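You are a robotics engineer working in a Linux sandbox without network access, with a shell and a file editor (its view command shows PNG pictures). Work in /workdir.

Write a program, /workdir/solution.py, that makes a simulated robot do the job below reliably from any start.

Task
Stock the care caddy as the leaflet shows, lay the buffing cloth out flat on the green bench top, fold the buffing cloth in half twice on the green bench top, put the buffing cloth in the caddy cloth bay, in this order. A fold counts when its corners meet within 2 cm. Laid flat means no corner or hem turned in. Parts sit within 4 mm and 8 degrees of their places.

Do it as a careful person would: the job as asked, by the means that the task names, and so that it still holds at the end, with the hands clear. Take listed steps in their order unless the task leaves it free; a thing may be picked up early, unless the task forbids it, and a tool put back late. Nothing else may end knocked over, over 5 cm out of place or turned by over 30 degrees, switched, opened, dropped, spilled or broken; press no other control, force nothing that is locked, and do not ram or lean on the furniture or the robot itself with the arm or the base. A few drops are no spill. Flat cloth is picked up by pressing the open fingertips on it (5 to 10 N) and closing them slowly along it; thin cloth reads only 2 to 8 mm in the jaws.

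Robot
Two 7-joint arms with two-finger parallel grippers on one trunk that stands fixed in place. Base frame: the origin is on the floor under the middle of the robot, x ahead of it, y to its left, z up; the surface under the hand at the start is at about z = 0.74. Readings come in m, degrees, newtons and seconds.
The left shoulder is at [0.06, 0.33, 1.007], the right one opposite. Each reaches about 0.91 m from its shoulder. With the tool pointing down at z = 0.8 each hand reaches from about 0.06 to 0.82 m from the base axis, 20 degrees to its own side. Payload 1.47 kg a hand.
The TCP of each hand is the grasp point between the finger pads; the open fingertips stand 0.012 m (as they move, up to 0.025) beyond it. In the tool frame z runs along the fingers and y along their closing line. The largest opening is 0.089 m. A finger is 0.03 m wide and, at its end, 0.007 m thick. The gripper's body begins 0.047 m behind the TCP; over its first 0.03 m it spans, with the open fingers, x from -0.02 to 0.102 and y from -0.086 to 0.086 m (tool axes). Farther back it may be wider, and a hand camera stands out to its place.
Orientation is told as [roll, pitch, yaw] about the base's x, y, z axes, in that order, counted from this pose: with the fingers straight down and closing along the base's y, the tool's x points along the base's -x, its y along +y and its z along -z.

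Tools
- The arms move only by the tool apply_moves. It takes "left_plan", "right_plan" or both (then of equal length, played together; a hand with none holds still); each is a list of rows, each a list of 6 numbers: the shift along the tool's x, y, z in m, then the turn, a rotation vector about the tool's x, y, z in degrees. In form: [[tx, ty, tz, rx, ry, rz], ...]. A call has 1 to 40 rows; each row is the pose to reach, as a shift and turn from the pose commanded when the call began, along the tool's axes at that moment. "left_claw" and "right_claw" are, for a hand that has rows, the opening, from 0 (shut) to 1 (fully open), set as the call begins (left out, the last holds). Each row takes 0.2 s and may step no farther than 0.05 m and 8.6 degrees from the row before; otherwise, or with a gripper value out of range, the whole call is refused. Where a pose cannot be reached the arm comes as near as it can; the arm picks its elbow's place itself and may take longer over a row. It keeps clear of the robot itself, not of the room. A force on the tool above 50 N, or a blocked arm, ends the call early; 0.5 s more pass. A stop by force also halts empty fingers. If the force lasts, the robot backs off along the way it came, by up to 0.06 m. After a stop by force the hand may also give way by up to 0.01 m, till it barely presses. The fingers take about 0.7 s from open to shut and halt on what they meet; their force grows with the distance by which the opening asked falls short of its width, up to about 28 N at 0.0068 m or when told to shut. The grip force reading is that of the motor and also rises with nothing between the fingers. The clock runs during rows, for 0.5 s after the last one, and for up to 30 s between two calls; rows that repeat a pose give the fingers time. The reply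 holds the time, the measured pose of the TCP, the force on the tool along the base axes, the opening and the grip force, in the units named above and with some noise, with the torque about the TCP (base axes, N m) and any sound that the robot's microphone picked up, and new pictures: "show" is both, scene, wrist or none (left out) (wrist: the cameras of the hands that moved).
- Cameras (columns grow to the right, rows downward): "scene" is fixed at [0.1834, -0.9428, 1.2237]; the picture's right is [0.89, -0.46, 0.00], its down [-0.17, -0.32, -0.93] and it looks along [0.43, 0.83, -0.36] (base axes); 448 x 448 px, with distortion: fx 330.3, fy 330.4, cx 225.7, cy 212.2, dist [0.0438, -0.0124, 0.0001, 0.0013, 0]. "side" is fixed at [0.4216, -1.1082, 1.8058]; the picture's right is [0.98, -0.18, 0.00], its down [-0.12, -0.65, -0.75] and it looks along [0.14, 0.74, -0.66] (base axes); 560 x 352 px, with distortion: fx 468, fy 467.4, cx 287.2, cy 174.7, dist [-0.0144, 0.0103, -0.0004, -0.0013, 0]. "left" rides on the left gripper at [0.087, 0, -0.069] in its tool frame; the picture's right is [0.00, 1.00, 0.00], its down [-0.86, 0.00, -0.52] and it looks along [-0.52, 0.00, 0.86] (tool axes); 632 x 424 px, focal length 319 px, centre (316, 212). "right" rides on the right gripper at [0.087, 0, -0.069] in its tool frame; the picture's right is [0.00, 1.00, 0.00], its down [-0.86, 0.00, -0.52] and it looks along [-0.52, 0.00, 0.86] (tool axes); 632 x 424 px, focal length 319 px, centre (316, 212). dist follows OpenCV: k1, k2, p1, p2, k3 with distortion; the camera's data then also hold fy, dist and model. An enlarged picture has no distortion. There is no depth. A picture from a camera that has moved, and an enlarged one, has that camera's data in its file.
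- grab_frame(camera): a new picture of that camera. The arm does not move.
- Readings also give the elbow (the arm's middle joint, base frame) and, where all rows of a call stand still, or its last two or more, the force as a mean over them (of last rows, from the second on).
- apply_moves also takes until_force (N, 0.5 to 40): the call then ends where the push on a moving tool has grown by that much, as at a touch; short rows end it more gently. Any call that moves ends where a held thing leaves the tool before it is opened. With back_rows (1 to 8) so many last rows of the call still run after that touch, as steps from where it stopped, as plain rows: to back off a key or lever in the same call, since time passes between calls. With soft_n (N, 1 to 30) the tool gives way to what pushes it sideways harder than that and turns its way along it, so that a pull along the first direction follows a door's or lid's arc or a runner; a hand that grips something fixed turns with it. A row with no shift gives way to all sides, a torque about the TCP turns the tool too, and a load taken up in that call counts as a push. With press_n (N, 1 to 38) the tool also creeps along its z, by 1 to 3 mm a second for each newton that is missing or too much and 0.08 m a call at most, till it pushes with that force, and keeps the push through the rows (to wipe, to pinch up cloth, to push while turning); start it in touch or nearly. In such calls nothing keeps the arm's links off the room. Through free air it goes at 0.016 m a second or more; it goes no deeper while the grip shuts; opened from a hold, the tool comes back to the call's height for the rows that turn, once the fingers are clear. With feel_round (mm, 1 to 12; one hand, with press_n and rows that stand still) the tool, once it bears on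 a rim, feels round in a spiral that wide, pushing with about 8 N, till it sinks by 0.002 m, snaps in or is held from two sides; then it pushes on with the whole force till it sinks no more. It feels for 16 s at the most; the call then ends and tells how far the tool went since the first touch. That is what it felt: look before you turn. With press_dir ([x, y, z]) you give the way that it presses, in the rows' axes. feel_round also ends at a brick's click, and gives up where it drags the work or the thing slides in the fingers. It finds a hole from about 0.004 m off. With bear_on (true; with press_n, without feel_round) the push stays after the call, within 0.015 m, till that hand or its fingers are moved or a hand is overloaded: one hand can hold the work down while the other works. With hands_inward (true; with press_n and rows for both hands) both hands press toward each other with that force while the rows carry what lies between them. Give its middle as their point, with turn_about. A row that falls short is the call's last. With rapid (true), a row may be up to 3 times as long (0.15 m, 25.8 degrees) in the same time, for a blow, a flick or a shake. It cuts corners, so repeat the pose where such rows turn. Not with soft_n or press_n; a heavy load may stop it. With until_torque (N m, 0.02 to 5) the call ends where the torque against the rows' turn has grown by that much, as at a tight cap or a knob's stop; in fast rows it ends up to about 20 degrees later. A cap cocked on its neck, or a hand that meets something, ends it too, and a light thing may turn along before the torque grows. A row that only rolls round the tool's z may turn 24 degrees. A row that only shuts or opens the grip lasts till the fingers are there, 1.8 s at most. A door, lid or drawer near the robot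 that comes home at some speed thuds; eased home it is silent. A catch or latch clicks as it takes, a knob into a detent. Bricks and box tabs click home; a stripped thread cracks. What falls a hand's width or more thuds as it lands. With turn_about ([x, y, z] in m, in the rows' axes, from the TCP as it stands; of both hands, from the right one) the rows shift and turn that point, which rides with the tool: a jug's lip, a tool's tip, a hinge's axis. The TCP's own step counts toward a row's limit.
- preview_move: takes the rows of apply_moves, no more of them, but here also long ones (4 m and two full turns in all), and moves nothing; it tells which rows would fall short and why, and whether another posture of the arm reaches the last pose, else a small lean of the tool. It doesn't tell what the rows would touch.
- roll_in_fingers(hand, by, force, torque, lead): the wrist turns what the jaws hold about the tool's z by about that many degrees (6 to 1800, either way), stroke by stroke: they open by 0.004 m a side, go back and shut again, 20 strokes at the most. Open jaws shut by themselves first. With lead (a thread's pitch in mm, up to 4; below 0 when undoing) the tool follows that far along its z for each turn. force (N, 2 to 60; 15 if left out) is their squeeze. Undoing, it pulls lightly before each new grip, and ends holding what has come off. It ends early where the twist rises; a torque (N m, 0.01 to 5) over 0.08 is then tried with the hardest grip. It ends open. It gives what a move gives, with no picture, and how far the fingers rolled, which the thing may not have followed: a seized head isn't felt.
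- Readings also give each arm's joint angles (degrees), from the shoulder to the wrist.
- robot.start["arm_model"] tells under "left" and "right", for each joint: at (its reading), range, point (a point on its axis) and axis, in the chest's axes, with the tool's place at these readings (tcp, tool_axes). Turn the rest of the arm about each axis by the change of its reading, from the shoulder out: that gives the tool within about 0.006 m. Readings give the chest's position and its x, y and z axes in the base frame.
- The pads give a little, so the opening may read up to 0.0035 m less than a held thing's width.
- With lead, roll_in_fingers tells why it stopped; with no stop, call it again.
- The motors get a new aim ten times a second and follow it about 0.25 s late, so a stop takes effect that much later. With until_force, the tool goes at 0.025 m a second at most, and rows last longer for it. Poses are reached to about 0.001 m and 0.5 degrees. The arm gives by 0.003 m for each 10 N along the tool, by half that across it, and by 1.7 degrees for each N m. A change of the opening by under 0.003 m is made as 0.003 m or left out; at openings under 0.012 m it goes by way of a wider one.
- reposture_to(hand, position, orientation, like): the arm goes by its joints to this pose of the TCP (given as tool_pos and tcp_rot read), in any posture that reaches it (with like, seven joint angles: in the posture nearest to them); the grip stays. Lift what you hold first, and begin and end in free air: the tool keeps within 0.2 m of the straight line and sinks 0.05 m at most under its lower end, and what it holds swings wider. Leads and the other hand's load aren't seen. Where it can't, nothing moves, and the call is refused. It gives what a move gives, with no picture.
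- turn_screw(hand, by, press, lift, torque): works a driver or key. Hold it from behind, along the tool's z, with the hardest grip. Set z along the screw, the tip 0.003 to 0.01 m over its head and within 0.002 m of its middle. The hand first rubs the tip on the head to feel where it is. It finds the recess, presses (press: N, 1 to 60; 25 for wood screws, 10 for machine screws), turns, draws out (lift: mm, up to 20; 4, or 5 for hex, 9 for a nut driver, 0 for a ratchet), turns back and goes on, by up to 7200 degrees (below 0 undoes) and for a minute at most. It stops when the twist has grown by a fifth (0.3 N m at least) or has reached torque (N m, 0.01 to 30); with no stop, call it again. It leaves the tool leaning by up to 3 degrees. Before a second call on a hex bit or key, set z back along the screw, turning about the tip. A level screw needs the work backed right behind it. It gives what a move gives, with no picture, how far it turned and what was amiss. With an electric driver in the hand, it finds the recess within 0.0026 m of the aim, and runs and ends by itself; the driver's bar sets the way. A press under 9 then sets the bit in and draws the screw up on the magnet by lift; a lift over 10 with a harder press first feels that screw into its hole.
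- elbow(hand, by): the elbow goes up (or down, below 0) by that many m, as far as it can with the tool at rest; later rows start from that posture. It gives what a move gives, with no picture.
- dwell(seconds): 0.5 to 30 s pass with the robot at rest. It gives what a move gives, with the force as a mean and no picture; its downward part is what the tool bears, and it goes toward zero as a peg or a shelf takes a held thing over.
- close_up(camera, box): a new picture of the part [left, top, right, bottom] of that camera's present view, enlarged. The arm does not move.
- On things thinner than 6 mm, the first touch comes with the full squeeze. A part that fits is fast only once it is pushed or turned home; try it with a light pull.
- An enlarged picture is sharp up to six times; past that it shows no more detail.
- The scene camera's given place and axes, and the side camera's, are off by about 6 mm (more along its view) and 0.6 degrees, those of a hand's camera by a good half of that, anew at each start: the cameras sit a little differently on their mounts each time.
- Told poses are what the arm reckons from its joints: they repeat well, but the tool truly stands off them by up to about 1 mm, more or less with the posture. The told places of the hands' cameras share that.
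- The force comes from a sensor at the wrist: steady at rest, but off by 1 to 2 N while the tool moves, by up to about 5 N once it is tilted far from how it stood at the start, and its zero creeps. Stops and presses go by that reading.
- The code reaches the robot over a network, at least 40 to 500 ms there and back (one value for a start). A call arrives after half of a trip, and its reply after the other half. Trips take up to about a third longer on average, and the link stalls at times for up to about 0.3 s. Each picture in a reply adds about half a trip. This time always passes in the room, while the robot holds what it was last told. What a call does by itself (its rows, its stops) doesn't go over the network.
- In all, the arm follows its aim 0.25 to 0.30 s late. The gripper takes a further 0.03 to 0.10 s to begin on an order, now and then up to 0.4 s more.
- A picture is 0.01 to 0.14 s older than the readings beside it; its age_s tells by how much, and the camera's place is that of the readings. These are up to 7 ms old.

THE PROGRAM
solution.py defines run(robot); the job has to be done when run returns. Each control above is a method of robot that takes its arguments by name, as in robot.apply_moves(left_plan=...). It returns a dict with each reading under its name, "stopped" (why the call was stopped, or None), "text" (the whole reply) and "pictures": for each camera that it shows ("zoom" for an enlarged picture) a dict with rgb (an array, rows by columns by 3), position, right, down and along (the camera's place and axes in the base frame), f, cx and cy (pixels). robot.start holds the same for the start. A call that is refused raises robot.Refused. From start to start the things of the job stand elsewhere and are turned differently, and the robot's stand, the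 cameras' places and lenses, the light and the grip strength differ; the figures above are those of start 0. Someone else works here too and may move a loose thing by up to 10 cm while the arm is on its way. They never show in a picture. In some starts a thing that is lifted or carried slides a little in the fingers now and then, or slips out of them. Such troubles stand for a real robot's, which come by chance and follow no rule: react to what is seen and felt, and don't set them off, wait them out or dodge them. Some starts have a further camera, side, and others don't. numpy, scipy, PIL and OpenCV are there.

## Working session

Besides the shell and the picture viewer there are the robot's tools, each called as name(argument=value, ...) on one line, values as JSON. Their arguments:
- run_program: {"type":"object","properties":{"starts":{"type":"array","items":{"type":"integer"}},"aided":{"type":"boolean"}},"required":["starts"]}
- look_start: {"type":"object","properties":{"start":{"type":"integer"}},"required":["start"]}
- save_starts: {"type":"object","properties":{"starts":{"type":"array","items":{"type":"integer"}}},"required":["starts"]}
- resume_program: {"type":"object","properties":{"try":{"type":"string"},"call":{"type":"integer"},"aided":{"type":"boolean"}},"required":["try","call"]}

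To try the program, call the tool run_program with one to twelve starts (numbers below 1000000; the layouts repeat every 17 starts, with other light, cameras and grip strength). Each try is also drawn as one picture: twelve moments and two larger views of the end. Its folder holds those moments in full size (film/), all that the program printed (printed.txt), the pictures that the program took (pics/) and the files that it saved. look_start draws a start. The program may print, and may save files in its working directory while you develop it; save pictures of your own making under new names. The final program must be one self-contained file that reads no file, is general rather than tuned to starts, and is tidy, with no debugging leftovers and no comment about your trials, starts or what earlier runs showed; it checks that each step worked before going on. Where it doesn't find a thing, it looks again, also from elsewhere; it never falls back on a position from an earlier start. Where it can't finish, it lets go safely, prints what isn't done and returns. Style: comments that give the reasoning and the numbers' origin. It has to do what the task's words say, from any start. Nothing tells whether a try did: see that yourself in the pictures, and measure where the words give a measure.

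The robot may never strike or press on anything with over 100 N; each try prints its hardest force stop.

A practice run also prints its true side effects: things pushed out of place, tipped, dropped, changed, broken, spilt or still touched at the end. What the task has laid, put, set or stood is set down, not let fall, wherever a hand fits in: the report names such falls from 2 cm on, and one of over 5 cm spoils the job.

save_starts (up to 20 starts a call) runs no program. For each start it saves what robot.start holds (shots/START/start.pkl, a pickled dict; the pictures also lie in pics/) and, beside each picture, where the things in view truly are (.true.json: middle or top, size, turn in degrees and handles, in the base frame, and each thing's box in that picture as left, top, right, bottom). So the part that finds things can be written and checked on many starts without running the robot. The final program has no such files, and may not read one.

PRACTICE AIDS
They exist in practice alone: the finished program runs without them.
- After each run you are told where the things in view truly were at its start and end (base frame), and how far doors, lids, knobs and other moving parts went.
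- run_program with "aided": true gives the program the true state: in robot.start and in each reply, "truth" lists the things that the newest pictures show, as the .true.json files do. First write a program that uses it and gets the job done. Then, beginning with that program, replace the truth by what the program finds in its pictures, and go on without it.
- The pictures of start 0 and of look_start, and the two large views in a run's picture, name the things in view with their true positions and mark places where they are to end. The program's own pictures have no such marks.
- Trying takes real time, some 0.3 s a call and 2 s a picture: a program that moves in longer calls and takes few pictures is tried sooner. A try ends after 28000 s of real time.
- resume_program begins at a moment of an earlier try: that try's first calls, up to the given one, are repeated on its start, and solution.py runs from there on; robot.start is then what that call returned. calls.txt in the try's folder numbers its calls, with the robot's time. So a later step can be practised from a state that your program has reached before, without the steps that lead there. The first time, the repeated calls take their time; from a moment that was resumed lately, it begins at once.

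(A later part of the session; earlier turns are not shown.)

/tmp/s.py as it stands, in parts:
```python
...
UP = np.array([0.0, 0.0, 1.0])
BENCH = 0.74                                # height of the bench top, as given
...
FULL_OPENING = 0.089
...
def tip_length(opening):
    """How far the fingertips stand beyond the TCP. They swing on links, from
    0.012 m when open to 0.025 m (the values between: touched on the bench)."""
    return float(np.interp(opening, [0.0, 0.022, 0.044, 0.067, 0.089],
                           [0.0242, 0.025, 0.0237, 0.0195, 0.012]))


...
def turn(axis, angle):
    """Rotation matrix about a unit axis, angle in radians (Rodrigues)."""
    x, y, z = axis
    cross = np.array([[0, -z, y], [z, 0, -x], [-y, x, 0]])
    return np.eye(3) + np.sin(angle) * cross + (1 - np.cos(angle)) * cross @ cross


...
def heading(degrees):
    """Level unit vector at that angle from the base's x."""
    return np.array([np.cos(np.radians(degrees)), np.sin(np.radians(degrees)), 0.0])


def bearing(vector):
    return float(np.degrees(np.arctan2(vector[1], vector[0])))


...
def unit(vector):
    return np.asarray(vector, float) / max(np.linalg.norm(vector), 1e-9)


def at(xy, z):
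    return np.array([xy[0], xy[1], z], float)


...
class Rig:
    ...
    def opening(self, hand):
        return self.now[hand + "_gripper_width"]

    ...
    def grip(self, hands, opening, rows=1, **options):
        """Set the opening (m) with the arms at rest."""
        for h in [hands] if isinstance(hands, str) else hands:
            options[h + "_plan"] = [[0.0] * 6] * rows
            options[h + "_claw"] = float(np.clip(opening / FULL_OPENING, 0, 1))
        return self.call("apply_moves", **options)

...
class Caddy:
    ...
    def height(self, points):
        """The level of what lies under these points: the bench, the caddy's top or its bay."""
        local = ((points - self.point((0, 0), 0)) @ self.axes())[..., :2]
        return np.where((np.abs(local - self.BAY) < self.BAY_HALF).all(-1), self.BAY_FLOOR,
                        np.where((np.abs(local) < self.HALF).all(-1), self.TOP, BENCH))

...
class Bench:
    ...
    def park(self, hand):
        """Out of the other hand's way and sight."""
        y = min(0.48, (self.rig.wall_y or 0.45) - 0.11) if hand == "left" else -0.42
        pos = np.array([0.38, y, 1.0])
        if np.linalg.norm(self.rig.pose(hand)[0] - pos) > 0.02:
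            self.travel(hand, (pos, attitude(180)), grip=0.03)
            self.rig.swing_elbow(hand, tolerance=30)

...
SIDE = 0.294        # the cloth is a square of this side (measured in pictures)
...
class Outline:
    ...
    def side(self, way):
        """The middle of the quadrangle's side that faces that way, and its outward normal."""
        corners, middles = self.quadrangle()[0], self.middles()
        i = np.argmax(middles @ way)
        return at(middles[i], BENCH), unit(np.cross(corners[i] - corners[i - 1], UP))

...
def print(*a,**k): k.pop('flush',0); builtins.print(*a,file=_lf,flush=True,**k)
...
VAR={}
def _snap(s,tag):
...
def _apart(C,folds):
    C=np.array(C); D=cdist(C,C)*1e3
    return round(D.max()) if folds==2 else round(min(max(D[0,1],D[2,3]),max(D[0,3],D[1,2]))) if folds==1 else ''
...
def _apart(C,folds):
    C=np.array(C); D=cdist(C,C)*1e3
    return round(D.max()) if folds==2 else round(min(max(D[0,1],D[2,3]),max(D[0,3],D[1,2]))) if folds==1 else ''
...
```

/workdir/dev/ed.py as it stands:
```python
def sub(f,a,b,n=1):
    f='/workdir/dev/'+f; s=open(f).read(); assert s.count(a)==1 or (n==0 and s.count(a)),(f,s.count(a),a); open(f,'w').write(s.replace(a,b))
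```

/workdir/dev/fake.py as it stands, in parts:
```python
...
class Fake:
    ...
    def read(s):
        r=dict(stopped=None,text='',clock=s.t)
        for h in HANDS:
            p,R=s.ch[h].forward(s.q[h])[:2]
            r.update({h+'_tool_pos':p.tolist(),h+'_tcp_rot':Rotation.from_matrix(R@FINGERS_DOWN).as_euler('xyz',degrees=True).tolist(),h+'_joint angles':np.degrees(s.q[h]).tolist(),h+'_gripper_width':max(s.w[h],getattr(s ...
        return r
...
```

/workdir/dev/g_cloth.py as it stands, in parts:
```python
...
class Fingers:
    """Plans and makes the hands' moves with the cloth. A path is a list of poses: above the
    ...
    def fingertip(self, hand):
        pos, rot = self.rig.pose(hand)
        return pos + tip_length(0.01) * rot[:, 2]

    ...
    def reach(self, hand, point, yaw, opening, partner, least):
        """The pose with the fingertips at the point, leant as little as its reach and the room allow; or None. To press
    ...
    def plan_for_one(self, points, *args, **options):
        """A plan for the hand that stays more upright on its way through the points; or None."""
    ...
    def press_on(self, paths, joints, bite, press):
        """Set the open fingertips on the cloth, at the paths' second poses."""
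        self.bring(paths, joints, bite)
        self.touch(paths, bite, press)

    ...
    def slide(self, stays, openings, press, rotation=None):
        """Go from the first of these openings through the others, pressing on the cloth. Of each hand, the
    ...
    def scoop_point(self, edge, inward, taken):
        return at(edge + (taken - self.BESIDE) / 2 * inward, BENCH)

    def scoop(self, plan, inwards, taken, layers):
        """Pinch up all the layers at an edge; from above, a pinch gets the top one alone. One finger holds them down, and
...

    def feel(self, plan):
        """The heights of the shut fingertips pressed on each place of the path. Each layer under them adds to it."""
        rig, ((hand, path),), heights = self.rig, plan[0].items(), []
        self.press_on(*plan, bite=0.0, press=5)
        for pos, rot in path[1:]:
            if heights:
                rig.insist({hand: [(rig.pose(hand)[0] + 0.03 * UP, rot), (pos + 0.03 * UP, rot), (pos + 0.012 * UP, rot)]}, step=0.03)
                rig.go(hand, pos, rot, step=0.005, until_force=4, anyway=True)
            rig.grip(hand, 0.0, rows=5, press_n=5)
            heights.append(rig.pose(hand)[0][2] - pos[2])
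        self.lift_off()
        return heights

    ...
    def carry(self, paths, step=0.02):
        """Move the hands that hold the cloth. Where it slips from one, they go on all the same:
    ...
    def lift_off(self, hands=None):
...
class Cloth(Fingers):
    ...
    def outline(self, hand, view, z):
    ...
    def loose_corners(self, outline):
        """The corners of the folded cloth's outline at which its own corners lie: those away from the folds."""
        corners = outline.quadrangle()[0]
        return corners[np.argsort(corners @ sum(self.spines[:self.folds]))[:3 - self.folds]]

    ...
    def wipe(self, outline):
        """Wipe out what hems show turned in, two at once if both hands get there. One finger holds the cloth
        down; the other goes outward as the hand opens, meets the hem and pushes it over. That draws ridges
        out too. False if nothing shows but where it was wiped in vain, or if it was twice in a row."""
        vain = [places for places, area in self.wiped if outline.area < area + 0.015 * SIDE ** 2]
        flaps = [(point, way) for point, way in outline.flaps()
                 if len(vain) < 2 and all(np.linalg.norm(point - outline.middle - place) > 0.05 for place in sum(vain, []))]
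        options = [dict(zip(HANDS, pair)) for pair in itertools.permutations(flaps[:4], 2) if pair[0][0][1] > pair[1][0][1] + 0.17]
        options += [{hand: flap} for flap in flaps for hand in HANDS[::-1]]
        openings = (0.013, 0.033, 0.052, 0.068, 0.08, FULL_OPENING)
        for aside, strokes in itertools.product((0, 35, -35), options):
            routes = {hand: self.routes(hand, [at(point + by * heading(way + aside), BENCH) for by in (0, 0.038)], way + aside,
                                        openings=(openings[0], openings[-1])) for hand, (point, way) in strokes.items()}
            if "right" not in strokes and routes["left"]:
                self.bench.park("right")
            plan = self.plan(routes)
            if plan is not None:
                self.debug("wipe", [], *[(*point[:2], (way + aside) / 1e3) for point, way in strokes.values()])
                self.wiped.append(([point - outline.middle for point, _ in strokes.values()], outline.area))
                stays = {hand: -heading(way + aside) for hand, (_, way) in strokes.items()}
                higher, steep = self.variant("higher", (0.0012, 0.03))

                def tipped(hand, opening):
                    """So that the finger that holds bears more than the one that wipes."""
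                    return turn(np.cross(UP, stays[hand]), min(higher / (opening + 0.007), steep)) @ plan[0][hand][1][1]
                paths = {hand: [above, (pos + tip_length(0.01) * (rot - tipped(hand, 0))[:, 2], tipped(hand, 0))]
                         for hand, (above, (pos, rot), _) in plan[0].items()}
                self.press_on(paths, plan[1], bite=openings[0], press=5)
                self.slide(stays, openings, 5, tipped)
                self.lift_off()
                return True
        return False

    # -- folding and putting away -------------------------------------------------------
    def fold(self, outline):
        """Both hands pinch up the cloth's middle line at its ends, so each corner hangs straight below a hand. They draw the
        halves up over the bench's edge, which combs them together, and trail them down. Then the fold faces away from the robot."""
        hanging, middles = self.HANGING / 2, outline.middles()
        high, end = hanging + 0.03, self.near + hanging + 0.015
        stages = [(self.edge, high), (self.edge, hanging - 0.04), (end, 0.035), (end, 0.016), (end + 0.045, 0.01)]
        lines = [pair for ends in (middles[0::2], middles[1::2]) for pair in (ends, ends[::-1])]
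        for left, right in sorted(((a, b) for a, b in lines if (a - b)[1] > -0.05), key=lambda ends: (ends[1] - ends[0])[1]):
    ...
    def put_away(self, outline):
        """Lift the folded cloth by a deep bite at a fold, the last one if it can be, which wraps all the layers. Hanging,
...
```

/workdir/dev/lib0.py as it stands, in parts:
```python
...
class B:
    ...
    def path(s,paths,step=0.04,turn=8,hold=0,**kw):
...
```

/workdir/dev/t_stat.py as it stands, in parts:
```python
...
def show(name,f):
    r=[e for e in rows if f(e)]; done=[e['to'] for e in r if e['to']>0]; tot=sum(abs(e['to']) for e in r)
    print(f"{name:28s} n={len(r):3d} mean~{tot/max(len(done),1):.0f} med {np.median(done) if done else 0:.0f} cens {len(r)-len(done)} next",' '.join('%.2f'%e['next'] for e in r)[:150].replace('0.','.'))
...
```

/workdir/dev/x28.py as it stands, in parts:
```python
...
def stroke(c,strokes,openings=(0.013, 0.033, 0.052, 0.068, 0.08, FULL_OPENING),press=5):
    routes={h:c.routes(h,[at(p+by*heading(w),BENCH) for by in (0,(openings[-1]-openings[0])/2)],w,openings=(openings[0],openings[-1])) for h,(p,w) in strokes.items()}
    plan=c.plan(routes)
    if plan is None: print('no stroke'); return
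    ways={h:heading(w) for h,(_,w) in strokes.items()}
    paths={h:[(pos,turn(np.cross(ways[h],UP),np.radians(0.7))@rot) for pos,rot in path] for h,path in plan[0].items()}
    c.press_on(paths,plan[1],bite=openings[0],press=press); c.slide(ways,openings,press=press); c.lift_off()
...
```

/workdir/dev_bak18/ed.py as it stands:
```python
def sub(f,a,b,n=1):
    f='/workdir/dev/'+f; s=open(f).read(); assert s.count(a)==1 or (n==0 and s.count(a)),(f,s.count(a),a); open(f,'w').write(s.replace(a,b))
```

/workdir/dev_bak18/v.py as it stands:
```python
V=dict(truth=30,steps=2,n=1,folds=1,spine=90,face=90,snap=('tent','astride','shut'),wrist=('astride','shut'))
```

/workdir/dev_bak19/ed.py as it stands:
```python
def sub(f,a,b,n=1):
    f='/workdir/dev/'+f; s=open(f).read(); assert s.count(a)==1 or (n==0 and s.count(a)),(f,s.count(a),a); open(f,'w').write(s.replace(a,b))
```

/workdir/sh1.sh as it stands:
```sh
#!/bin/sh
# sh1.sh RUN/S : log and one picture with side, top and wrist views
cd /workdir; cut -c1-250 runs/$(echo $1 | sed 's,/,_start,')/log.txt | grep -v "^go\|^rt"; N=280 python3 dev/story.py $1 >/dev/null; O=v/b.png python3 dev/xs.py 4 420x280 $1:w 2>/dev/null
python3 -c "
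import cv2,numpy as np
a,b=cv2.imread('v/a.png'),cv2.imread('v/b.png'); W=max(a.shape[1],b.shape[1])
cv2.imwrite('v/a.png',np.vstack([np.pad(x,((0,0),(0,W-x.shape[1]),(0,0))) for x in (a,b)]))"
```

View /workdir/v/a.png

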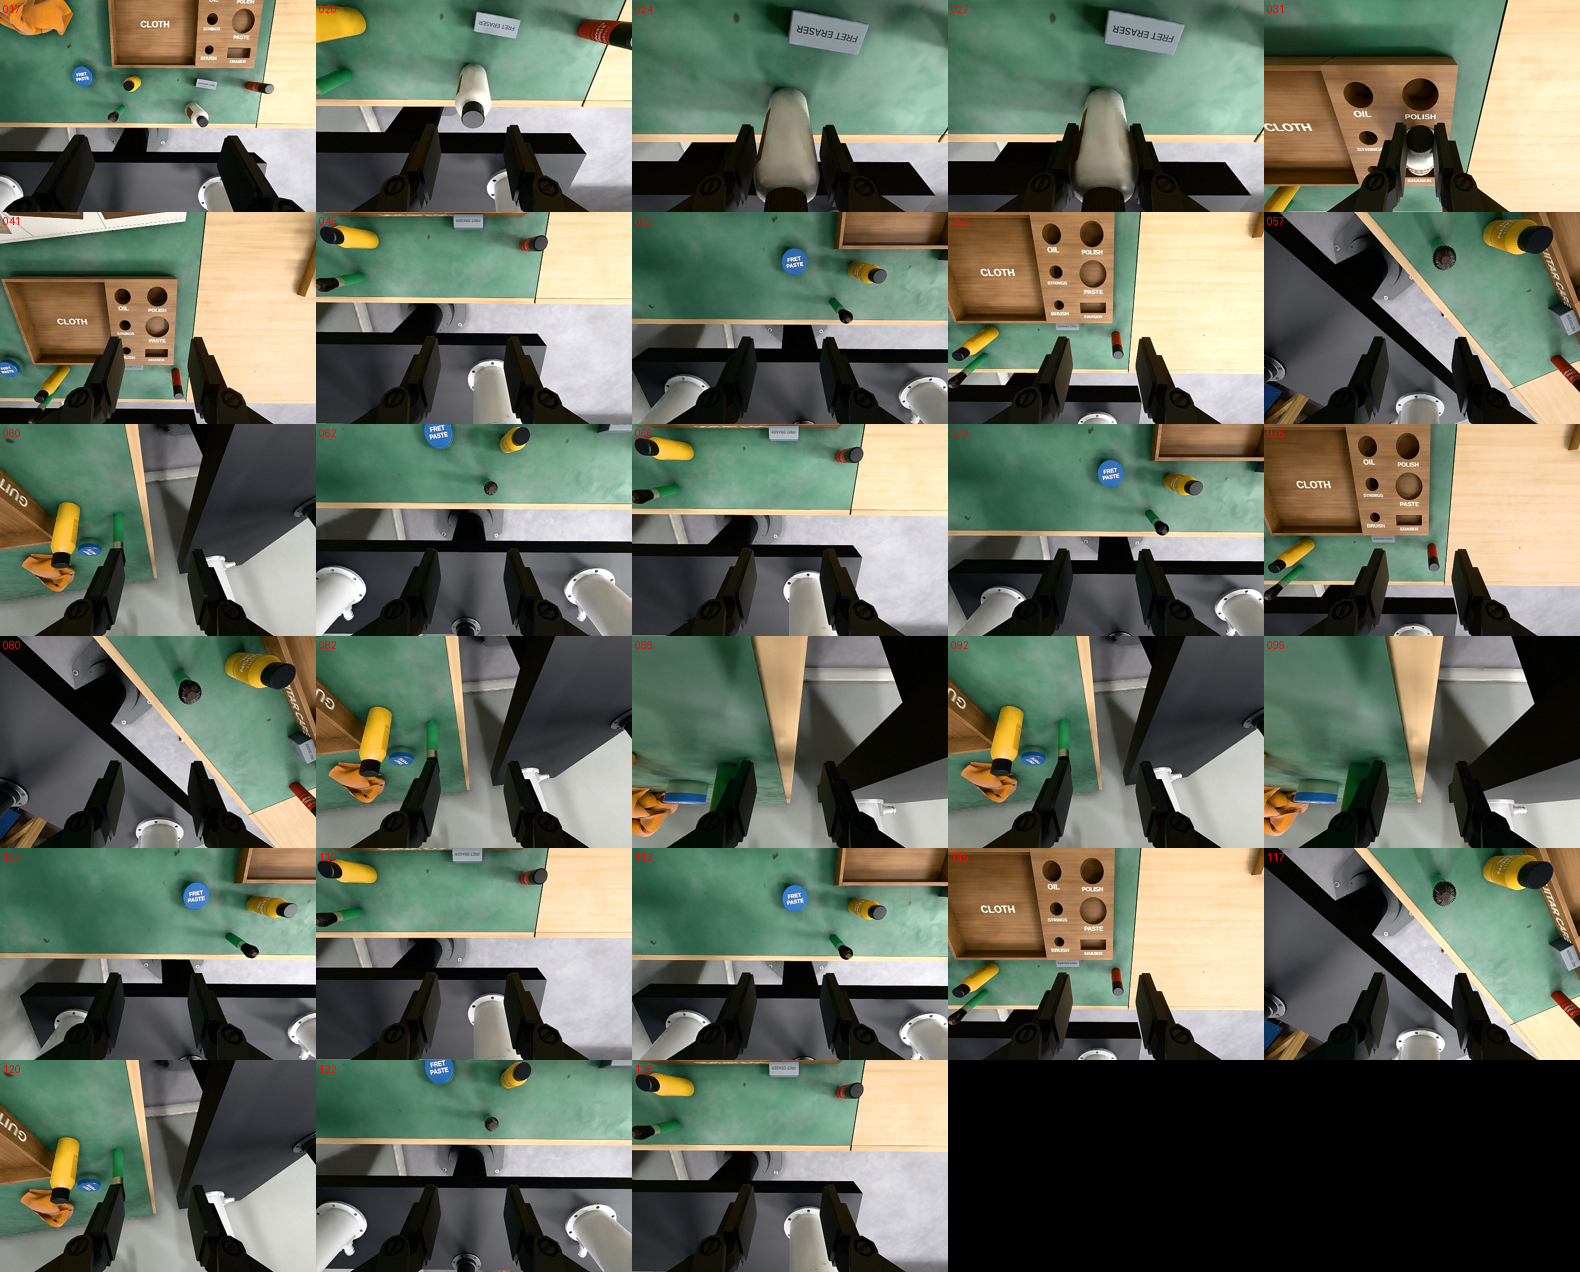

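```bash
cd /workdir; cat > dev/t_off.py <<'E'
import sys,re,glob,ast,numpy as np
for run in sys.argv[1:]:
  for f in sorted(glob.glob(f'runs/{run}_start*/log.txt')):
    prev=[]
    for l in open(f):
        if re.search(r' (shut|scoop|again|away) ',l): 
            m=re.findall(r' w([\d.]+)',l); 
            if ' again ' in l or ' away ' in l: prev=[l.split()[2]]
            else: prev+=m
        if 'LOOK folds=2' in l or ('LOOK folds=1' in l):
            t=np.array(ast.literal_eval(re.search(r'truth (\[\[.*\]\])',l).group(1)))
            if 'folds=1' in l: last1=t; continue
            t=t[np.argsort(t[:,2])]
            d=max(np.linalg.norm(a-b) for a in t for b in t)
            print(f.split('/')[1][-3:],l.split()[0],re.search(r'bay=\d neat=\d',l).group(0),round(d),(t-t[0]*[1,1,0]-[0,0,740]).tolist(),re.search(r'sides.*stray \d+',l).group(0),prev[:6]); prev=[]
E
python3 dev/t_off.py 123 122; ls dev/x*.py; grep -l "corner" dev/x*.py; cat dev/x29.py; cat dev/c2.py; cat vv.sh
```

```text
119 #397 bay=0 neat=1 10 [[0, 0, 1], [10, 1, 1], [0, 2, 3], [5, 2, 5]] sides [154, 149, 146, 145] stray 7 ['again', '6.5', '3.6']
119 #431 bay=1 neat=1 17 [[0, 0, 7], [11, 8, 7], [-4, 0, 8], [5, -2, 11]] sides [133, 151, 140, 144] stray 6 ['away', '7.2']
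120 #295 bay=0 neat=1 13 [[0, 0, 1], [-5, 3, 2], [-12, 5, 4], [-7, 4, 6]] sides [148, 148, 144, 148] stray 3 ['again', '4.0', '3.6']
120 #330 bay=0 neat=0 31 [[0, 0, 16], [-2, 2, 19], [-4, -4, 21], [-2, 27, 24]] sides [161, 122, 142, 140] stray 11 ['away', '7.9']
120 #608 bay=0 neat=0 46 [[0, 0, 1], [31, 8, 1], [46, 5, 1], [28, -4, 6]] sides [182, 146, 150, 141] stray 9 ['again', '2.9', '3.2']
122 #322 bay=0 neat=0 45 [[0, 0, 1], [33, 28, 1], [11, 3, 1], [34, 29, 2]] sides [172, 175, 139, 136] stray 29 ['again', '3.2', '3.6']
122 #486 bay=0 neat=0 138 [[0, 0, 1], [16, 31, 1], [70, 119, 1], [55, 105, 1]] sides [129, 220, 242, 141] stray 74 ['again', '9.1', '10.8', '3.2']
124 #636 bay=0 neat=1 45 [[0, 0, 1], [10, -44, 1], [7, -37, 2], [18, -28, 6]] sides [145, 156, 152, 149] stray 9 ['again', '6.0', '11.6', '5.3']
126 #430 bay=0 neat=1 16 [[0, 0, 1], [-5, 5, 3], [-6, 0, 4], [-1, 3, 17]] sides [151, 146, 143, 150] stray 3 ['again', '9.2', '4.4', '3.7']
126 #465 bay=1 neat=1 26 [[0, 0, 8], [11, 15, 9], [8, 6, 10], [16, 19, 16]] sides [129, 124, 152, 148] stray 16 ['away', '7.1']
126 #746 bay=0 neat=1 19 [[0, 0, 1], [16, 10, 1], [1, 7, 5], [9, 3, 6]] sides [148, 145, 144, 153] stray 5 ['again', '3.9', '3.2']
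126 #781 bay=1 neat=1 20 [[0, 0, 7], [1, -6, 12], [8, -16, 15], [5, 0, 16]] sides [145, 144, 146, 139] stray 6 ['away', '8.0']
129 #389 bay=0 neat=0 128 [[0, 0, 1], [-21, -48, 1], [33, 1, 1], [59, 52, 6]] sides [202, 240, 147, 130] stray 69 ['again', '3.6', '8.8']
129 #562 bay=0 neat=0 25 [[0, 0, 1], [-18, 8, 3], [0, 0, 8], [4, -2, 10]] sides [157, 148, 147, 166] stray 10 ['again', '3.6', '3.6']
131 #431 bay=0 neat=0 39 [[0, 0, 1], [16, 6, 2], [-14, -6, 3], [21, 7, 15]] sides [170, 156, 149, 149] stray 12 ['again', '3.6', '3.3']
133 #400 bay=0 neat=1 21 [[0, 0, 1], [-15, -5, 1], [-21, -4, 3], [-12, 4, 11]] sides [149, 150, 145, 154] stray 6 ['again', '6.5', '4.0', '5.9']
133 #435 bay=1 neat=1 20 [[0, 0, 7], [7, -9, 10], [2, -16, 11], [12, -5, 22]] sides [139, 149, 133, 143] stray 5 ['away', '5.6']
134 #318 bay=0 neat=0 21 [[0, 0, 1], [-9, 19, 1], [1, 5, 4], [-2, 2, 4]] sides [164, 151, 143, 158] stray 18 ['again', '10.3', '4.0', '9.2']
135 #435 bay=0 neat=1 122 [[0, 0, 1], [103, -56, 1], [0, 9, 3], [2, 3, 6]] sides [147, 148, 145, 148] stray 4 ['again', '4.4', '3.6']
135 #470 bay=1 neat=1 41 [[0, 0, 7], [28, 17, 11], [-2, -11, 14], [-2, 3, 16]] sides [138, 157, 137, 139] stray 7 ['away', '8.4']
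135 #696 bay=0 neat=0 26 [[0, 0, 1], [-4, -13, 11], [1, 13, 11], [-3, -6, 13]] sides [169, 151, 143, 151] stray 19 ['again', '12.0', '3.6', '4.0']
138 #300 bay=0 neat=1 16 [[0, 0, 1], [12, -11, 1], [-3, -10, 1], [0, -8, 9]] sides [150, 156, 142, 146] stray 13 ['again', '3.1', '3.6']
138 #334 bay=1 neat=1 32 [[0, 0, 9], [-8, -11, 12], [13, -7, 14], [-8, -30, 17]] sides [146, 149, 131, 140] stray 11 ['away', '6.0']
138 #568 bay=0 neat=0 70 [[0, 0, 1], [-37, 5, 1], [20, 45, 1], [17, 39, 7]] sides [153, 156, 144, 198] stray 43 ['again', '10.8', '11.5', '3.6']
t75 #69 bay=0 neat=1 10 [[0, 0, 1], [1, 5, 3], [-2, 5, 5], [2, 7, 8]] sides [150, 147, 144, 150] stray 3 ['again', '8.0', '3.4', '3.4']
dev/x0.py
dev/x1.py
dev/x10.py
dev/x11.py
dev/x12.py
dev/x13.py
dev/x14.py
dev/x15.py
dev/x16.py
dev/x17.py
dev/x18.py
dev/x19.py
dev/x2.py
dev/x20.py
dev/x21.py
dev/x22.py
dev/x23.py
dev/x24.py
dev/x25.py
dev/x26.py
dev/x27.py
dev/x28.py
dev/x29.py
dev/x3.py
dev/x30.py
dev/x31.py
dev/x32.py
dev/x4.py
dev/x5.py
dev/x6.py
dev/x7.py
dev/x8.py
dev/x9.py
dev/xs.py
dev/x17.py
dev/x18.py
dev/x19.py
dev/x2.py
dev/x20.py
dev/x21.py
dev/x23.py
dev/x25.py
dev/x26.py
dev/x27.py
dev/x28.py
dev/x29.py
dev/x3.py
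dev/x32.py
dev/x4.py
dev/x5.py
dev/x7.py
dev/x8.py
SNAP=V.get('snap',()); WRIST=V.get('wrist',()); VAR.update(V)
def tc(c): return np.round(np.array(c.rig.truth['buffing cloth']['own_corners'])*1e3).astype(int).tolist()
_carry=Fingers.carry
def _stepc(c,P,step=0.02):
    if (c.folds or 0)<V.get('steps',9): return _carry(c,P,step)
    for i in range(len(next(iter(P.values())))):
        _carry(c,{h:[p[i]] for h,p in P.items()},step)
        _snap(c,f'c{i}'); print('  ',i,tc(c),[(np.round(c.fingertip(h)*1e3).tolist(),c.rig.opening(h)) for h in P])
Fingers.carry=_stepc
def go(c,b,g):
    print(V); c.folds=V.get('folds'); c.spines=[heading(V.get("spine",0))] if c.folds==1 else [heading(90),heading(0)]
    for i in range(V.get('n',3)):
        o=show(c)
        if c.advance(o): print('DONE'); return
    show(c)
_rng=np.random.default_rng()
def _var(s,k,d):
    v=VAR.get(k,d)
    if isinstance(v,list):
        v=v[_rng.integers(len(v))]; print('   var',k,v)
    return v
Fingers.variant=_var
_tips=Cloth.tips
def _ttips(s,o):
    t=s.rig.truth.get('buffing cloth')
    if t and VAR.get('known') and not len(s.known):
        s.known=np.array(t['own_corners']); r=_tips(s,o); s.known=[]; return r
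    return _tips(s,o)
Cloth.tips=_ttips
_stacked=Cloth.stacked
def _tst(s,o):
    r=_stacked(s,o); print('   stacked',r); return r
Cloth.stacked=_tst
def _apart(C,folds):
    C=np.array(C); D=cdist(C,C)*1e3
    return round(D.max()) if folds==2 else round(min(max(D[0,1],D[2,3]),max(D[0,3],D[1,2]))) if folds==1 else ''
#!/bin/sh
echo "V=dict($2)" > /workdir/dev/v.py; cd /workdir; ./mk.sh quiet.py r1.py c1.py res.py v.py $1 >/dev/null
```

```bash
cd /workdir; cat dev/c1.py | head -90; cat dev/res.py; tail -3 runs/122_start75/calls.txt; cat dev/f_cloth.py | sed -n 1,183p | grep -n "def \|^class" 
```

```text
VAR={}
def _snap(s,tag):
    g=s.rig; cam='side' if 'side' in g.robot.start['pictures'] or getattr(g,'hasside',False) else 'scene'
    if not hasattr(g,'sv'): g.sv=View(g.robot.start['pictures'].get(cam) or g.call('grab_frame',camera=cam)['pictures'][cam])
    hs=list(s.holding) or None
    c=np.mean([s.fingertip(h) for h in hs],0) if hs else s.spot.copy(); c=(c+at(s.middle,(c[2]+BENCH)/2))/2
    u=g.sv.project(c); r=g.sv.f*0.22/np.linalg.norm(c-g.sv.pos); H,W=g.sv.rgb.shape[:2]
    u=np.clip(u,[1.5*r,r],[W-1.5*r,H-r])
    p=g.call('close_up',camera=cam,box=[int(u[0]-1.5*r),int(u[1]-r),int(u[0]+1.5*r),int(u[1]+r)])['pictures']['zoom']
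    pickle.dump(dict(pic=p,truth=dict(g.truth)),open(f'x{g.n:03d}_{tag}.pkl','wb'))
class TimeUp(Exception): pass
def _cd(s,tag,hands,*a):
    r=s.rig.now; f=lambda v:np.round(np.array(v)*1e3).astype(int).tolist()
    if tag=='sides':
        o=a[0]; q,stray=o.quadrangle(); t=s.rig.truth.get('buffing cloth')
        print(f"#{s.rig.n} t={r['clock']:.0f} LOOK folds={s.folds} open={o.area/SIDE**2:.2f} whole={o.whole} bay={int(s.in_bay(o))} neat={int(_neat(s,o,s.folds or 0))} sides",f(np.linalg.norm(q-np.roll(q,1,0),axis=1)),'stray',f(stray),'mid',f(o.centre[:2]),*(['truth',f(t['own_corners']),t['lies_open'],t['top_z'],'apart',_apart(t['own_corners'],s.folds)] if t else []))
        if time.time()-s.rig.t0>VAR.get('real',1e9): raise TimeUp()
        return
    if tag not in ('carried','open','op','up'): print(f"#{s.rig.n} t={r['clock']:.0f} {tag}",*[f"{h[0]}{f(s.fingertip(h))} yaw{bearing(-s.rig.pose(h)[1][:,0])%360:.0f} ln{np.degrees(np.arccos(-s.rig.pose(h)[1][2,2])):.0f} sw{np.degrees(Chain.swivel(s.rig.chain[h].forward(s.rig.joints()[h])[2])):.0f} F{r[h+'_wrist_force']} w{r[h+'_gripper_width']*1e3:.1f}" for h in hands],*[f(x) for x in a])
    if tag in SNAP and s.folds: _snap(s,tag)
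    if tag in WRIST and s.folds:
        for h in hands:
            p=s.rig.call('close_up',camera=h,box=[211,190,421,330] if tag!="laid" else [106,100,526,380])['pictures']['zoom']; pickle.dump(dict(pic=p),open(f'w{s.rig.n:03d}_{tag}_{h[0]}.pkl','wb')); print('    tc',f(s.rig.truth['buffing cloth']['own_corners']))
SNAP=(); WRIST=()
Fingers.debug=_cd; Fingers.variant=lambda s,k,d:VAR.get(k,d)
_neat=Cloth.neat
def _tneat(s,o,folds):
    t=s.rig.truth.get('buffing cloth')
    if not folds or not t or not VAR.get('truth'): return _neat(s,o,folds)
    return _apart(t['own_corners'],folds)<=VAR['truth'] and abs(o.area/SIDE**2*2**folds-1)<0.2
Cloth.neat=_tneat
def run(robot):
    b=Bench(robot); g=b.rig
    try:
        b.look_round(); print('cad',b.caddy.pose*[1e3,1e3,57.3],round(b.caddy.misfit,2),[p.key for p in b.parts if p.pose is None],b.front,g.wall_y)
        Stocker(b).stock()
    except Exception: print(traceback.format_exc()[-900:])
    try:
        print('CLOTH',g.n); c=Cloth(b)
        while True:
            c.stow(); print('DONE')
            if not VAR.get('loop'): break
            c.folds=None
    except TimeUp: c.set_down()
    except Exception: print(traceback.format_exc()[-900:])
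    b.stand_back()
    print('rt',round(time.time()-g.t0),g.now['clock'],[p.key for p in b.parts if not p.seated])

def _apart(C,folds):
    C=np.array(C); D=cdist(C,C)*1e3
    return round(D.max()) if folds==2 else round(min(max(D[0,1],D[2,3]),max(D[0,3],D[1,2]))) if folds==1 else ''

RES=[(430.2, 'go', [0.532, -0.102, 0.0], 0.278, 0.5650000000000001, [0.7450000000000003, -0.059999999999999616, -0.0075], [0.0011120515734027731, 0.0006910989664741953, -0.003981740923875266, -0.004520917277213641, -0.00011232357111068011, -0.00046518923622835775], True, [0.397, 0.26, 0.743]), (453.2, 'go', [0.532, -0.102, 0.0], 0.278, 0.5650000000000001, [0.7450000000000003, -0.059999999999999616, -0.0075], [0.0011120515734027731, 0.0006910989664741953, -0.003981740923875266, -0.004520917277213641, -0.00011232357111068011, -0.00046518923622835775], True, [0.458, 0.258, 0.743])]
def run(robot):
    b=Bench.__new__(Bench); g=b.rig=Rig(robot); b.steps=leaflet_steps(); b.parts=sum(b.steps,[])
    t=g.call('dwell',seconds=0.5)['clock']; _,fn,cad,b.front,g.wall_y,lf,mt,g.hasside,sp=min(RES,key=lambda r:abs(r[0]+1-t))
    b.caddy=Caddy(cad); b.leaflet=np.array(lf); g.obstacles=Leaflet.blocks(b.leaflet); g.mount['right']=np.array(mt)
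    for p in b.parts: p.pose=p.seat(b.caddy); p.seated=True
    c=Cloth(b); c.spot=at(sp,BENCH); print(fn,time.strftime('%X'))
    try: globals()[fn](c,b,g)
    except Exception: print(traceback.format_exc()[-900:])
    print('rt',round(time.time()-g.t0),g.now['clock']-t,time.strftime('%X'))
def show(c):
    o=c.look(); c.debug('sides',[],o); return o
310 528.6 s apply_moves
311 528.7 s grab_frame
312 528.9 s close_up
9:def cross2(a, b):
13:class Tip:
17:    def __init__(self, point, inward, angle, merit):
21:class Outline:
26:    def __init__(self, view, pixels, mask, z):
43:    def orange(view):
47:    def paint(view, mask, wood):
66:    def covers(self, points):
69:    def bite(self, point, closing, opening):
79:    def creased(self, point, radius=0.018):
87:    def seams(self):
109:    def flaps(self):
125:    def tips(self):
154:    def middles(self):
159:    def side(self, way):
165:    def quadrangle(self):
```

```bash
cd /workdir; cat > dev/x33.py <<'E'
SNAP=V.get('snap',()); WRIST=V.get('wrist',()); VAR.update(V)
def tc(c):
    t=np.array(c.rig.truth['buffing cloth']['own_corners']); return np.round((t-t[0]*[1,1,0]-[0,0,.74])*1e3).astype(int).tolist()
def transfer(c,o,side,taken,off):
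    corner,=c.loose_corners(o)
    if side=='corner':
        out=unit(at(corner-o.centre,0)); edge=at(corner,BENCH); length=SIDE/2*1.414
    else:
        edge,out=o.side(-c.spines[1 if side=='C' else 0]); length=SIDE/2
        edge=edge+off*unit(at(corner-edge,0))
    edge=at(edge,BENCH); hanging=length-taken
    end=edge-taken*out
    pts=[c.scoop_point(edge,-out,taken),end-0.02*out+0.06*UP,end-0.07*out+(hanging+0.06)*UP,end-0.073*out+(hanging-0.005)*UP,end-0.03*out+0.55*hanging*UP,end+taken/2*out]
    plan=c.plan_for_one(pts,bearing(out),0,(taken+c.BESIDE,taken))
    if plan is None: print('no plan'); return
    (hand,path),=plan[0].items()
    if c.scoop(plan,{hand:-out},taken,4):
        c.carry({hand:path[2:4]}); c.debug('hung',[hand]); print('     ',tc(c))
        c.carry({hand:path[4:-1]+[(path[-1][0]-taken/2*out+0.012*UP,path[-1][1])]})
        c.debug('laid',c.holding)
        c.rig.grip(hand,0,rows=4,press_n=3)
        c.slide({hand:-out},np.linspace(0.005,taken,4),3)
        c.lift_off()
def go(c,b,g):
    print(V); c.folds=2; c.spines=[heading(-90),heading(0)]; c.spot=at((0.42,0.2),BENCH)
    for k in V['seq']:
        o=show(c); print('   ',k,tc(c))
        if _apart(c.rig.truth['buffing cloth']['own_corners'],2)>60: return
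        transfer(c,o,*k)
    show(c); print(tc(c))
E
./vv.sh "x33.py" "seq=[('C',.055,0.02),('C',.055,0.02),('corner',.06,0),('corner',.06,0)],snap=('scoop','hung','laid'),wrist=('scoop',)"
```

```text
(no output)
```

resume_program(try="122_start75", call=312, aided=true)

```text
start 75: the program ran to its end; ended at 670 s after 114 calls; force stops 0; side effects: none; picture: runs/124_start75/film.png
truly, at the start (base frame, m): guitar polish bottle middle [0.365, -0.163, 0.796], turned -120.0 degrees; lemon oil bottle middle [0.333, -0.273, 0.789], turned 77.0 degrees; fret paste tin middle [0.32, 0.146, 0.753], turned -50.0 degrees; string cleaner stick middle [0.285, -0.28, 0.78], turned -107.0 degrees; fret eraser middle [0.343, -0.029, 0.754], turned 161.0 degrees; dusting brush middle [0.342, 0.026, 0.79], turned -79.0 degrees; buffing cloth middle [0.458, 0.246, 0.763], its own corners [[0.409, 0.25, 0.741], [0.428, 0.142, 0.741], [0.392, 0.236, 0.796], [0.547, 0.356, 0.741]], 23% lying open; green bench top top [0.678, 0.135, 0.74], turned 90.0 degrees; caddy cloth bay top [0.532, -0.036, 0.746], turned 90.0 degrees; care caddy middle [0.532, -0.102, 0.757], turned -90.0 degrees; care kit leaflet middle [0.841, -0.05, 0.873], turned -89.0 degrees
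truly, at the end (base frame, m): guitar polish bottle middle [0.598, -0.23, 0.804], turned -121.0 degrees; lemon oil bottle middle [0.598, -0.162, 0.797], turned 136.0 degrees; fret paste tin middle [0.531, -0.231, 0.775], turned 43.0 degrees; string cleaner stick middle [0.536, -0.161, 0.788], turned 173.0 degrees; fret eraser middle [0.467, -0.229, 0.774], turned 90.0 degrees; dusting brush middle [0.473, -0.16, 0.798], turned -80.0 degrees; buffing cloth middle [0.405, 0.233, 0.747], its own corners [[0.356, 0.292, 0.755], [0.353, 0.288, 0.749], [0.369, 0.293, 0.741], [0.387, 0.282, 0.741]], 24% lying open; green bench top top [0.678, 0.135, 0.74], turned 90.0 degrees; caddy cloth bay top [0.532, -0.036, 0.746], turned 90.0 degrees
```

```bash
cd /workdir; ./sh1.sh 124/75
```

```text
{'seq': [('C', 0.055, 0.02), ('C', 0.055, 0.02), ('corner', 0.06, 0), ('corner', 0.06, 0)], 'snap': ('scoop', 'hung', 'laid'), 'wrist': ('scoop',)}
#4 t=531 LOOK folds=2 open=0.25 whole=True bay=0 neat=1 sides [150, 147, 144, 150] stray 3 mid [413, 205] truth [[348, 283, 748], [344, 281, 745], [347, 281, 743], [346, 276, 741]] 0.26 0.755 apart 10
    ('C', 0.055, 0.02) [[0, 0, 8], [-4, -2, 5], [-1, -2, 3], [-2, -7, 1]]
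#17 t=550 scoop r[396, 227, 743] yaw265 ln2 sw-1 F[-1.5, -0.5, 6.3] w8.0
    tc [[385, 276, 762], [383, 274, 753], [385, 274, 752], [387, 267, 742]]
#21 t=553 hung r[466, 217, 887] yaw265 ln1 sw-2 F[0.4, 0.0, -0.5] w7.6
      [[0, 0, 167], [-1, -2, 157], [4, -1, 153], [7, -5, 145]]
#23 t=556 laid r[396, 226, 753] yaw265 ln0 sw-3 F[0.4, -0.6, 0.4] w7.6
#33 t=566 LOOK folds=2 open=0.24 whole=True bay=0 neat=1 sides [142, 147, 145, 148] stray 3 mid [426, 209] truth [[354, 278, 757], [352, 276, 746], [363, 278, 741], [377, 275, 741]] 0.25 0.763 apart 28
    ('C', 0.055, 0.02) [[0, 0, 17], [-2, -2, 6], [9, 0, 1], [23, -3, 1]]
#45 t=584 scoop r[409, 230, 744] yaw270 ln2 sw-4 F[-0.5, 0.8, 5.4] w5.7
    tc [[398, 276, 771], [385, 257, 763], [391, 261, 752], [400, 272, 744]]
#48 t=586 hung r[479, 225, 886] yaw270 ln0 sw-5 F[0.3, -0.4, -0.4] w5.7
      [[0, 0, 174], [-11, -19, 166], [-5, -13, 154], [4, -3, 146]]
#50 t=589 laid r[409, 227, 753] yaw270 ln0 sw-5 F[0.3, -0.6, 0.0] w5.7
#60 t=599 LOOK folds=2 open=0.24 whole=True bay=0 neat=1 sides [150, 143, 148, 134] stray 13 mid [427, 211] truth [[356, 279, 754], [352, 276, 750], [360, 280, 742], [370, 279, 743]] 0.24 0.765 apart 20
    ('corner', 0.06, 0) [[0, 0, 14], [-4, -3, 10], [4, 1, 2], [14, 0, 3]]
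#72 t=618 scoop r[405, 240, 743] yaw219 ln2 sw-2 F[-0.7, 0.1, 6.1] w11.0
    tc [[391, 236, 761], [386, 234, 757], [397, 240, 750], [397, 240, 751]]
#75 t=621 hung r[449, 182, 943] yaw219 ln0 sw-2 F[0.6, -0.6, -0.8] w5.3
      [[0, 0, 222], [-5, -4, 217], [6, 4, 210], [7, 5, 211]]
#77 t=624 laid r[405, 239, 754] yaw219 ln0 sw-3 F[0.3, -0.4, 0.3] w5.3
#87 t=634 LOOK folds=2 open=0.23 whole=True bay=0 neat=0 sides [140, 155, 155, 131] stray 15 mid [414, 213] truth [[368, 277, 747], [367, 274, 742], [371, 276, 741], [386, 274, 741]] 0.24 0.769 apart 19
    ('corner', 0.06, 0) [[0, 0, 7], [-1, -3, 2], [3, -1, 1], [18, -3, 1]]
#99 t=652 scoop r[400, 238, 743] yaw212 ln2 sw-2 F[-0.4, 1.3, 6.1] w8.7
    tc [[394, 239, 753], [392, 238, 749], [397, 240, 742], [406, 249, 740]]
#102 t=656 hung r[437, 174, 942] yaw212 ln1 sw-2 F[0.1, -0.6, -0.4] w8.4
      [[0, 0, 213], [-2, -2, 208], [3, 1, 201], [14, 8, 198]]
#104 t=659 laid r[401, 236, 752] yaw212 ln0 sw-3 F[0.1, -0.3, 0.0] w8.4
#114 t=669 LOOK folds=2 open=0.24 whole=True bay=0 neat=0 sides [141, 152, 150, 136] stray 9 mid [408, 229] truth [[356, 292, 755], [353, 288, 749], [369, 293, 741], [387, 282, 741]] 0.24 0.77 apart 35
[[0, 0, 15], [-3, -4, 9], [13, 1, 1], [31, -10, 1]]
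```

View /workdir/v/a.png

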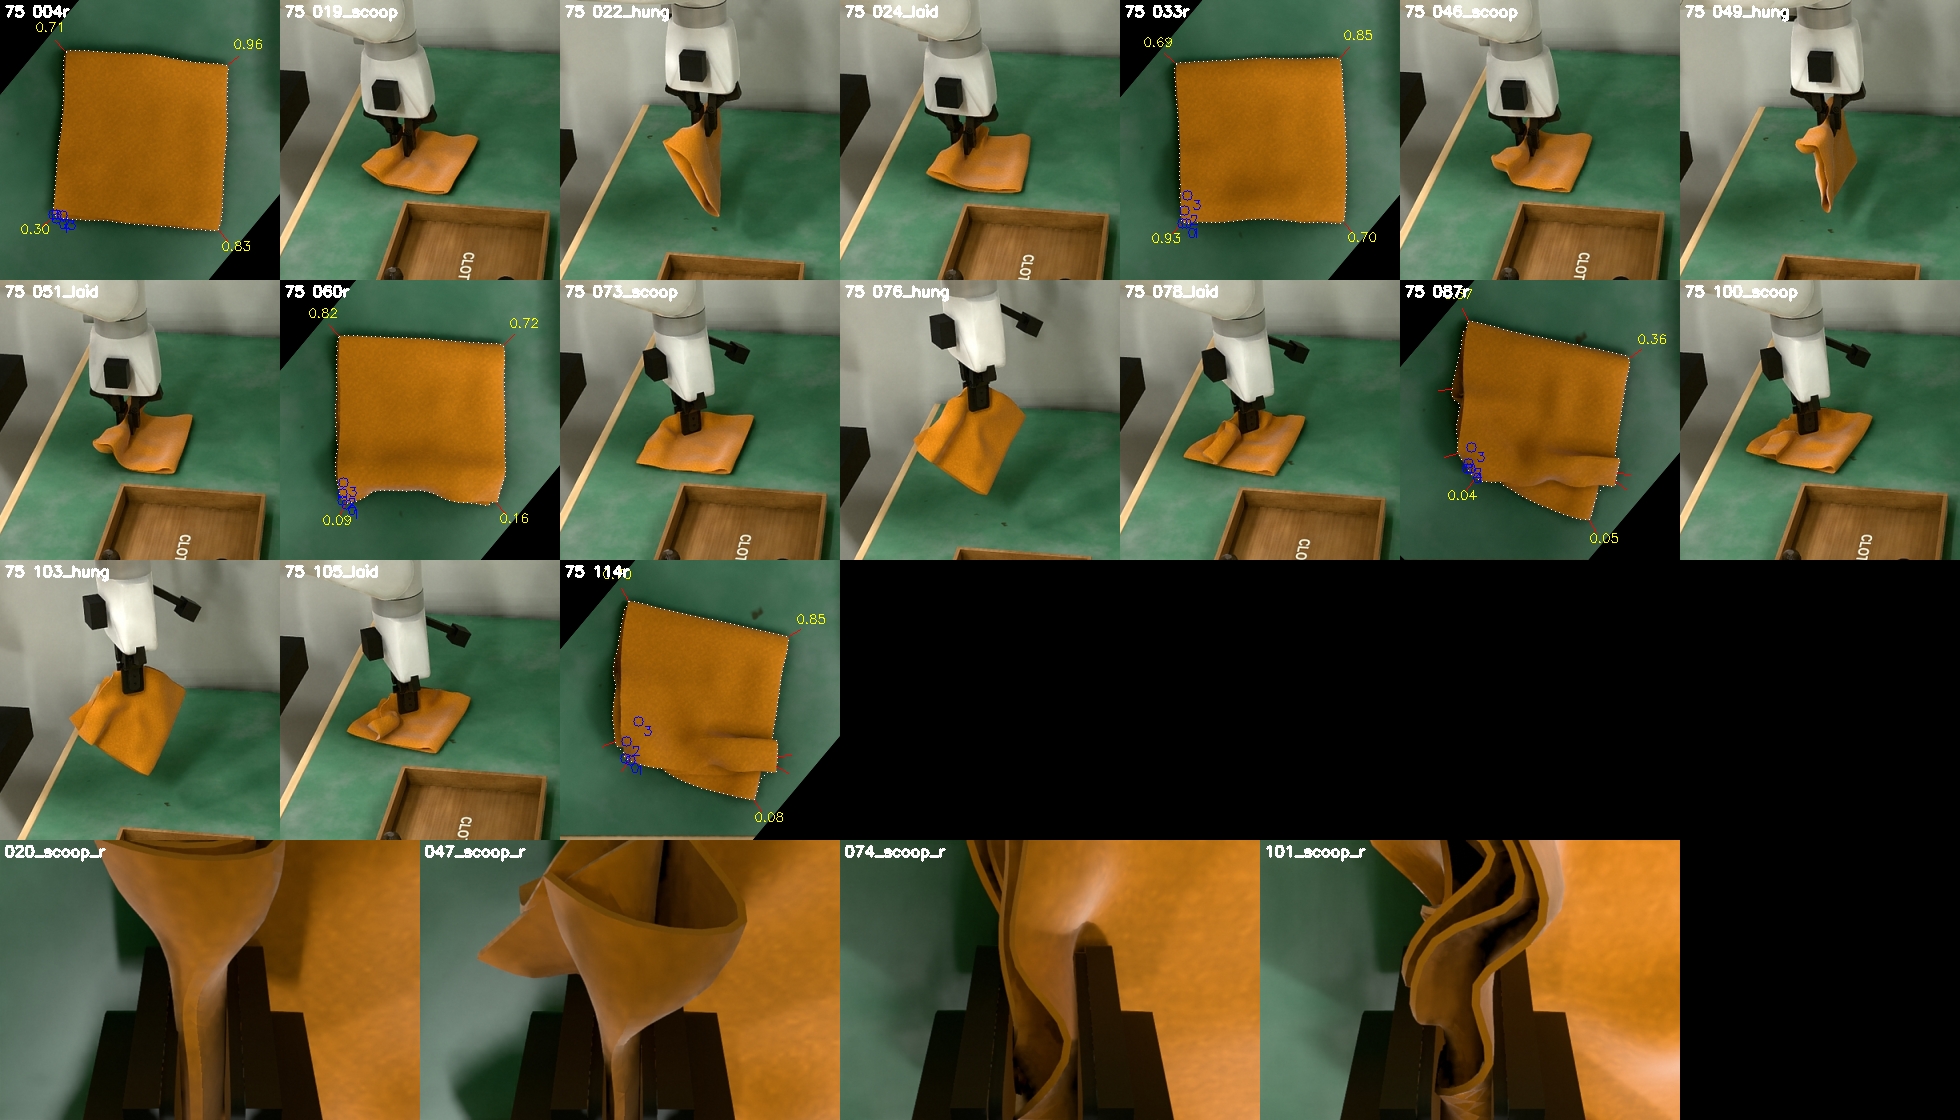

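```bash
cd /workdir/dev; python3 - <<'E'
exec(open('/workdir/dev/ed.py').read())
sub('g_cloth.py','''        return at(edge + (taken - self.BESIDE) / 2 * inward, BENCH)''','''        return at(edge + (taken - self.BESIDE) / 2 * inward, self.bench.caddy.height(edge + taken * inward))''')
old=open('g_cloth.py').read()
a=old.index('        openings = (0.013, 0.033, 0.052, 0.068, 0.08, FULL_OPENING)')
b=old.index('    # -- folding and putting away')
new='''        for aside, strokes in itertools.product((0, 35, -35), options):
            if self.stroke({hand: (at(point, BENCH), way + aside) for hand, (point, way) in strokes.items()}):
                self.wiped.append(([point - outline.middle for point, _ in strokes.values()], outline.area))
                return True
        return False

'''
old=old[:a]+new+old[b:]
old=old.replace('''    def feel(self, plan):''','''    def stroke(self, strokes, press=5):
        """For each hand a point and a heading: one finger holds the cloth down there, and
        the other strokes it that way as the hand opens. False if that is out of reach."""
        openings = (0.013, 0.033, 0.052, 0.068, 0.08, FULL_OPENING)
        routes = {hand: self.routes(hand, [point, point + 0.038 * heading(way)], way, openings=(openings[0], openings[-1]))
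                  for hand, (point, way) in strokes.items()}
        if "right" not in strokes and routes["left"]:
            self.bench.park("right")
        plan = self.plan(routes)
        if plan is None:
            return False
        self.debug("wipe", [], *[(*point[:2], way / 1e3) for point, way in strokes.values()])
        stays = {hand: -heading(way) for hand, (_, way) in strokes.items()}

        def tipped(hand, opening):
            """So that the finger that holds is lower, and bears more, than the one that strokes."""
            return turn(np.cross(UP, stays[hand]), min(0.0012 / (opening + 0.007), 0.03)) @ plan[0][hand][1][1]

        paths = {hand: [above, (pos + tip_length(0.01) * (rot - tipped(hand, 0))[:, 2], tipped(hand, 0))]
                 for hand, (above, (pos, rot), _) in plan[0].items()}
        self.press_on(paths, plan[1], bite=openings[0], press=press)
        self.slide(stays, openings, press, tipped)
        self.lift_off()
        return True

    def feel(self, plan):''')
open('g_cloth.py','w').write(old)
E
cat > x34.py <<'E'
SNAP=V.get('snap',()); WRIST=V.get('wrist',()); VAR.update(V)
def tc(c):
    t=np.array(c.rig.truth['buffing cloth']['own_corners']); return np.round((t-t[0]*[1,1,0]-[0,0,.74])*1e3).astype(int).tolist()
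_carry=Fingers.carry
def _stepc(c,P,step=0.02):
    if not V.get('steps'): return _carry(c,P,step)
    for i in range(len(next(iter(P.values())))):
        _carry(c,{h:[p[i]] for h,p in P.items()},step)
        if i>0: _snap(c,f'c{i}'); print('  ',i,tc(c),[(np.round(c.fingertip(h)*1e3).tolist(),c.rig.opening(h)) for h in P])
Fingers.carry=_stepc
def go(c,b,g):
    print(V); c.folds=2; c.spines=[heading(-90),heading(0)]; c.spot=at((0.42,0.2),BENCH); b.check_caddy=lambda:None
    for k in V['seq']:
        o=show(c); print('   ',k,tc(c))
        if _apart(c.rig.truth['buffing cloth']['own_corners'],2)>60: return
        if k=='s':
            corner,=c.loose_corners(o); way=unit(at(corner-o.centre,0))
            print(c.stroke({'right':(at(o.centre+0.012*way,b.caddy.height(o.centre)),bearing(way))},V.get('sp',5)))
        else:
            VAR['taken3']=k; print(c.put_away(o))
    show(c); print(tc(c))
E
cd ..; ./vv.sh "x34.py" "seq=[.076,'s',.076,'s'],steps=1"
```

```text
(no output)
```

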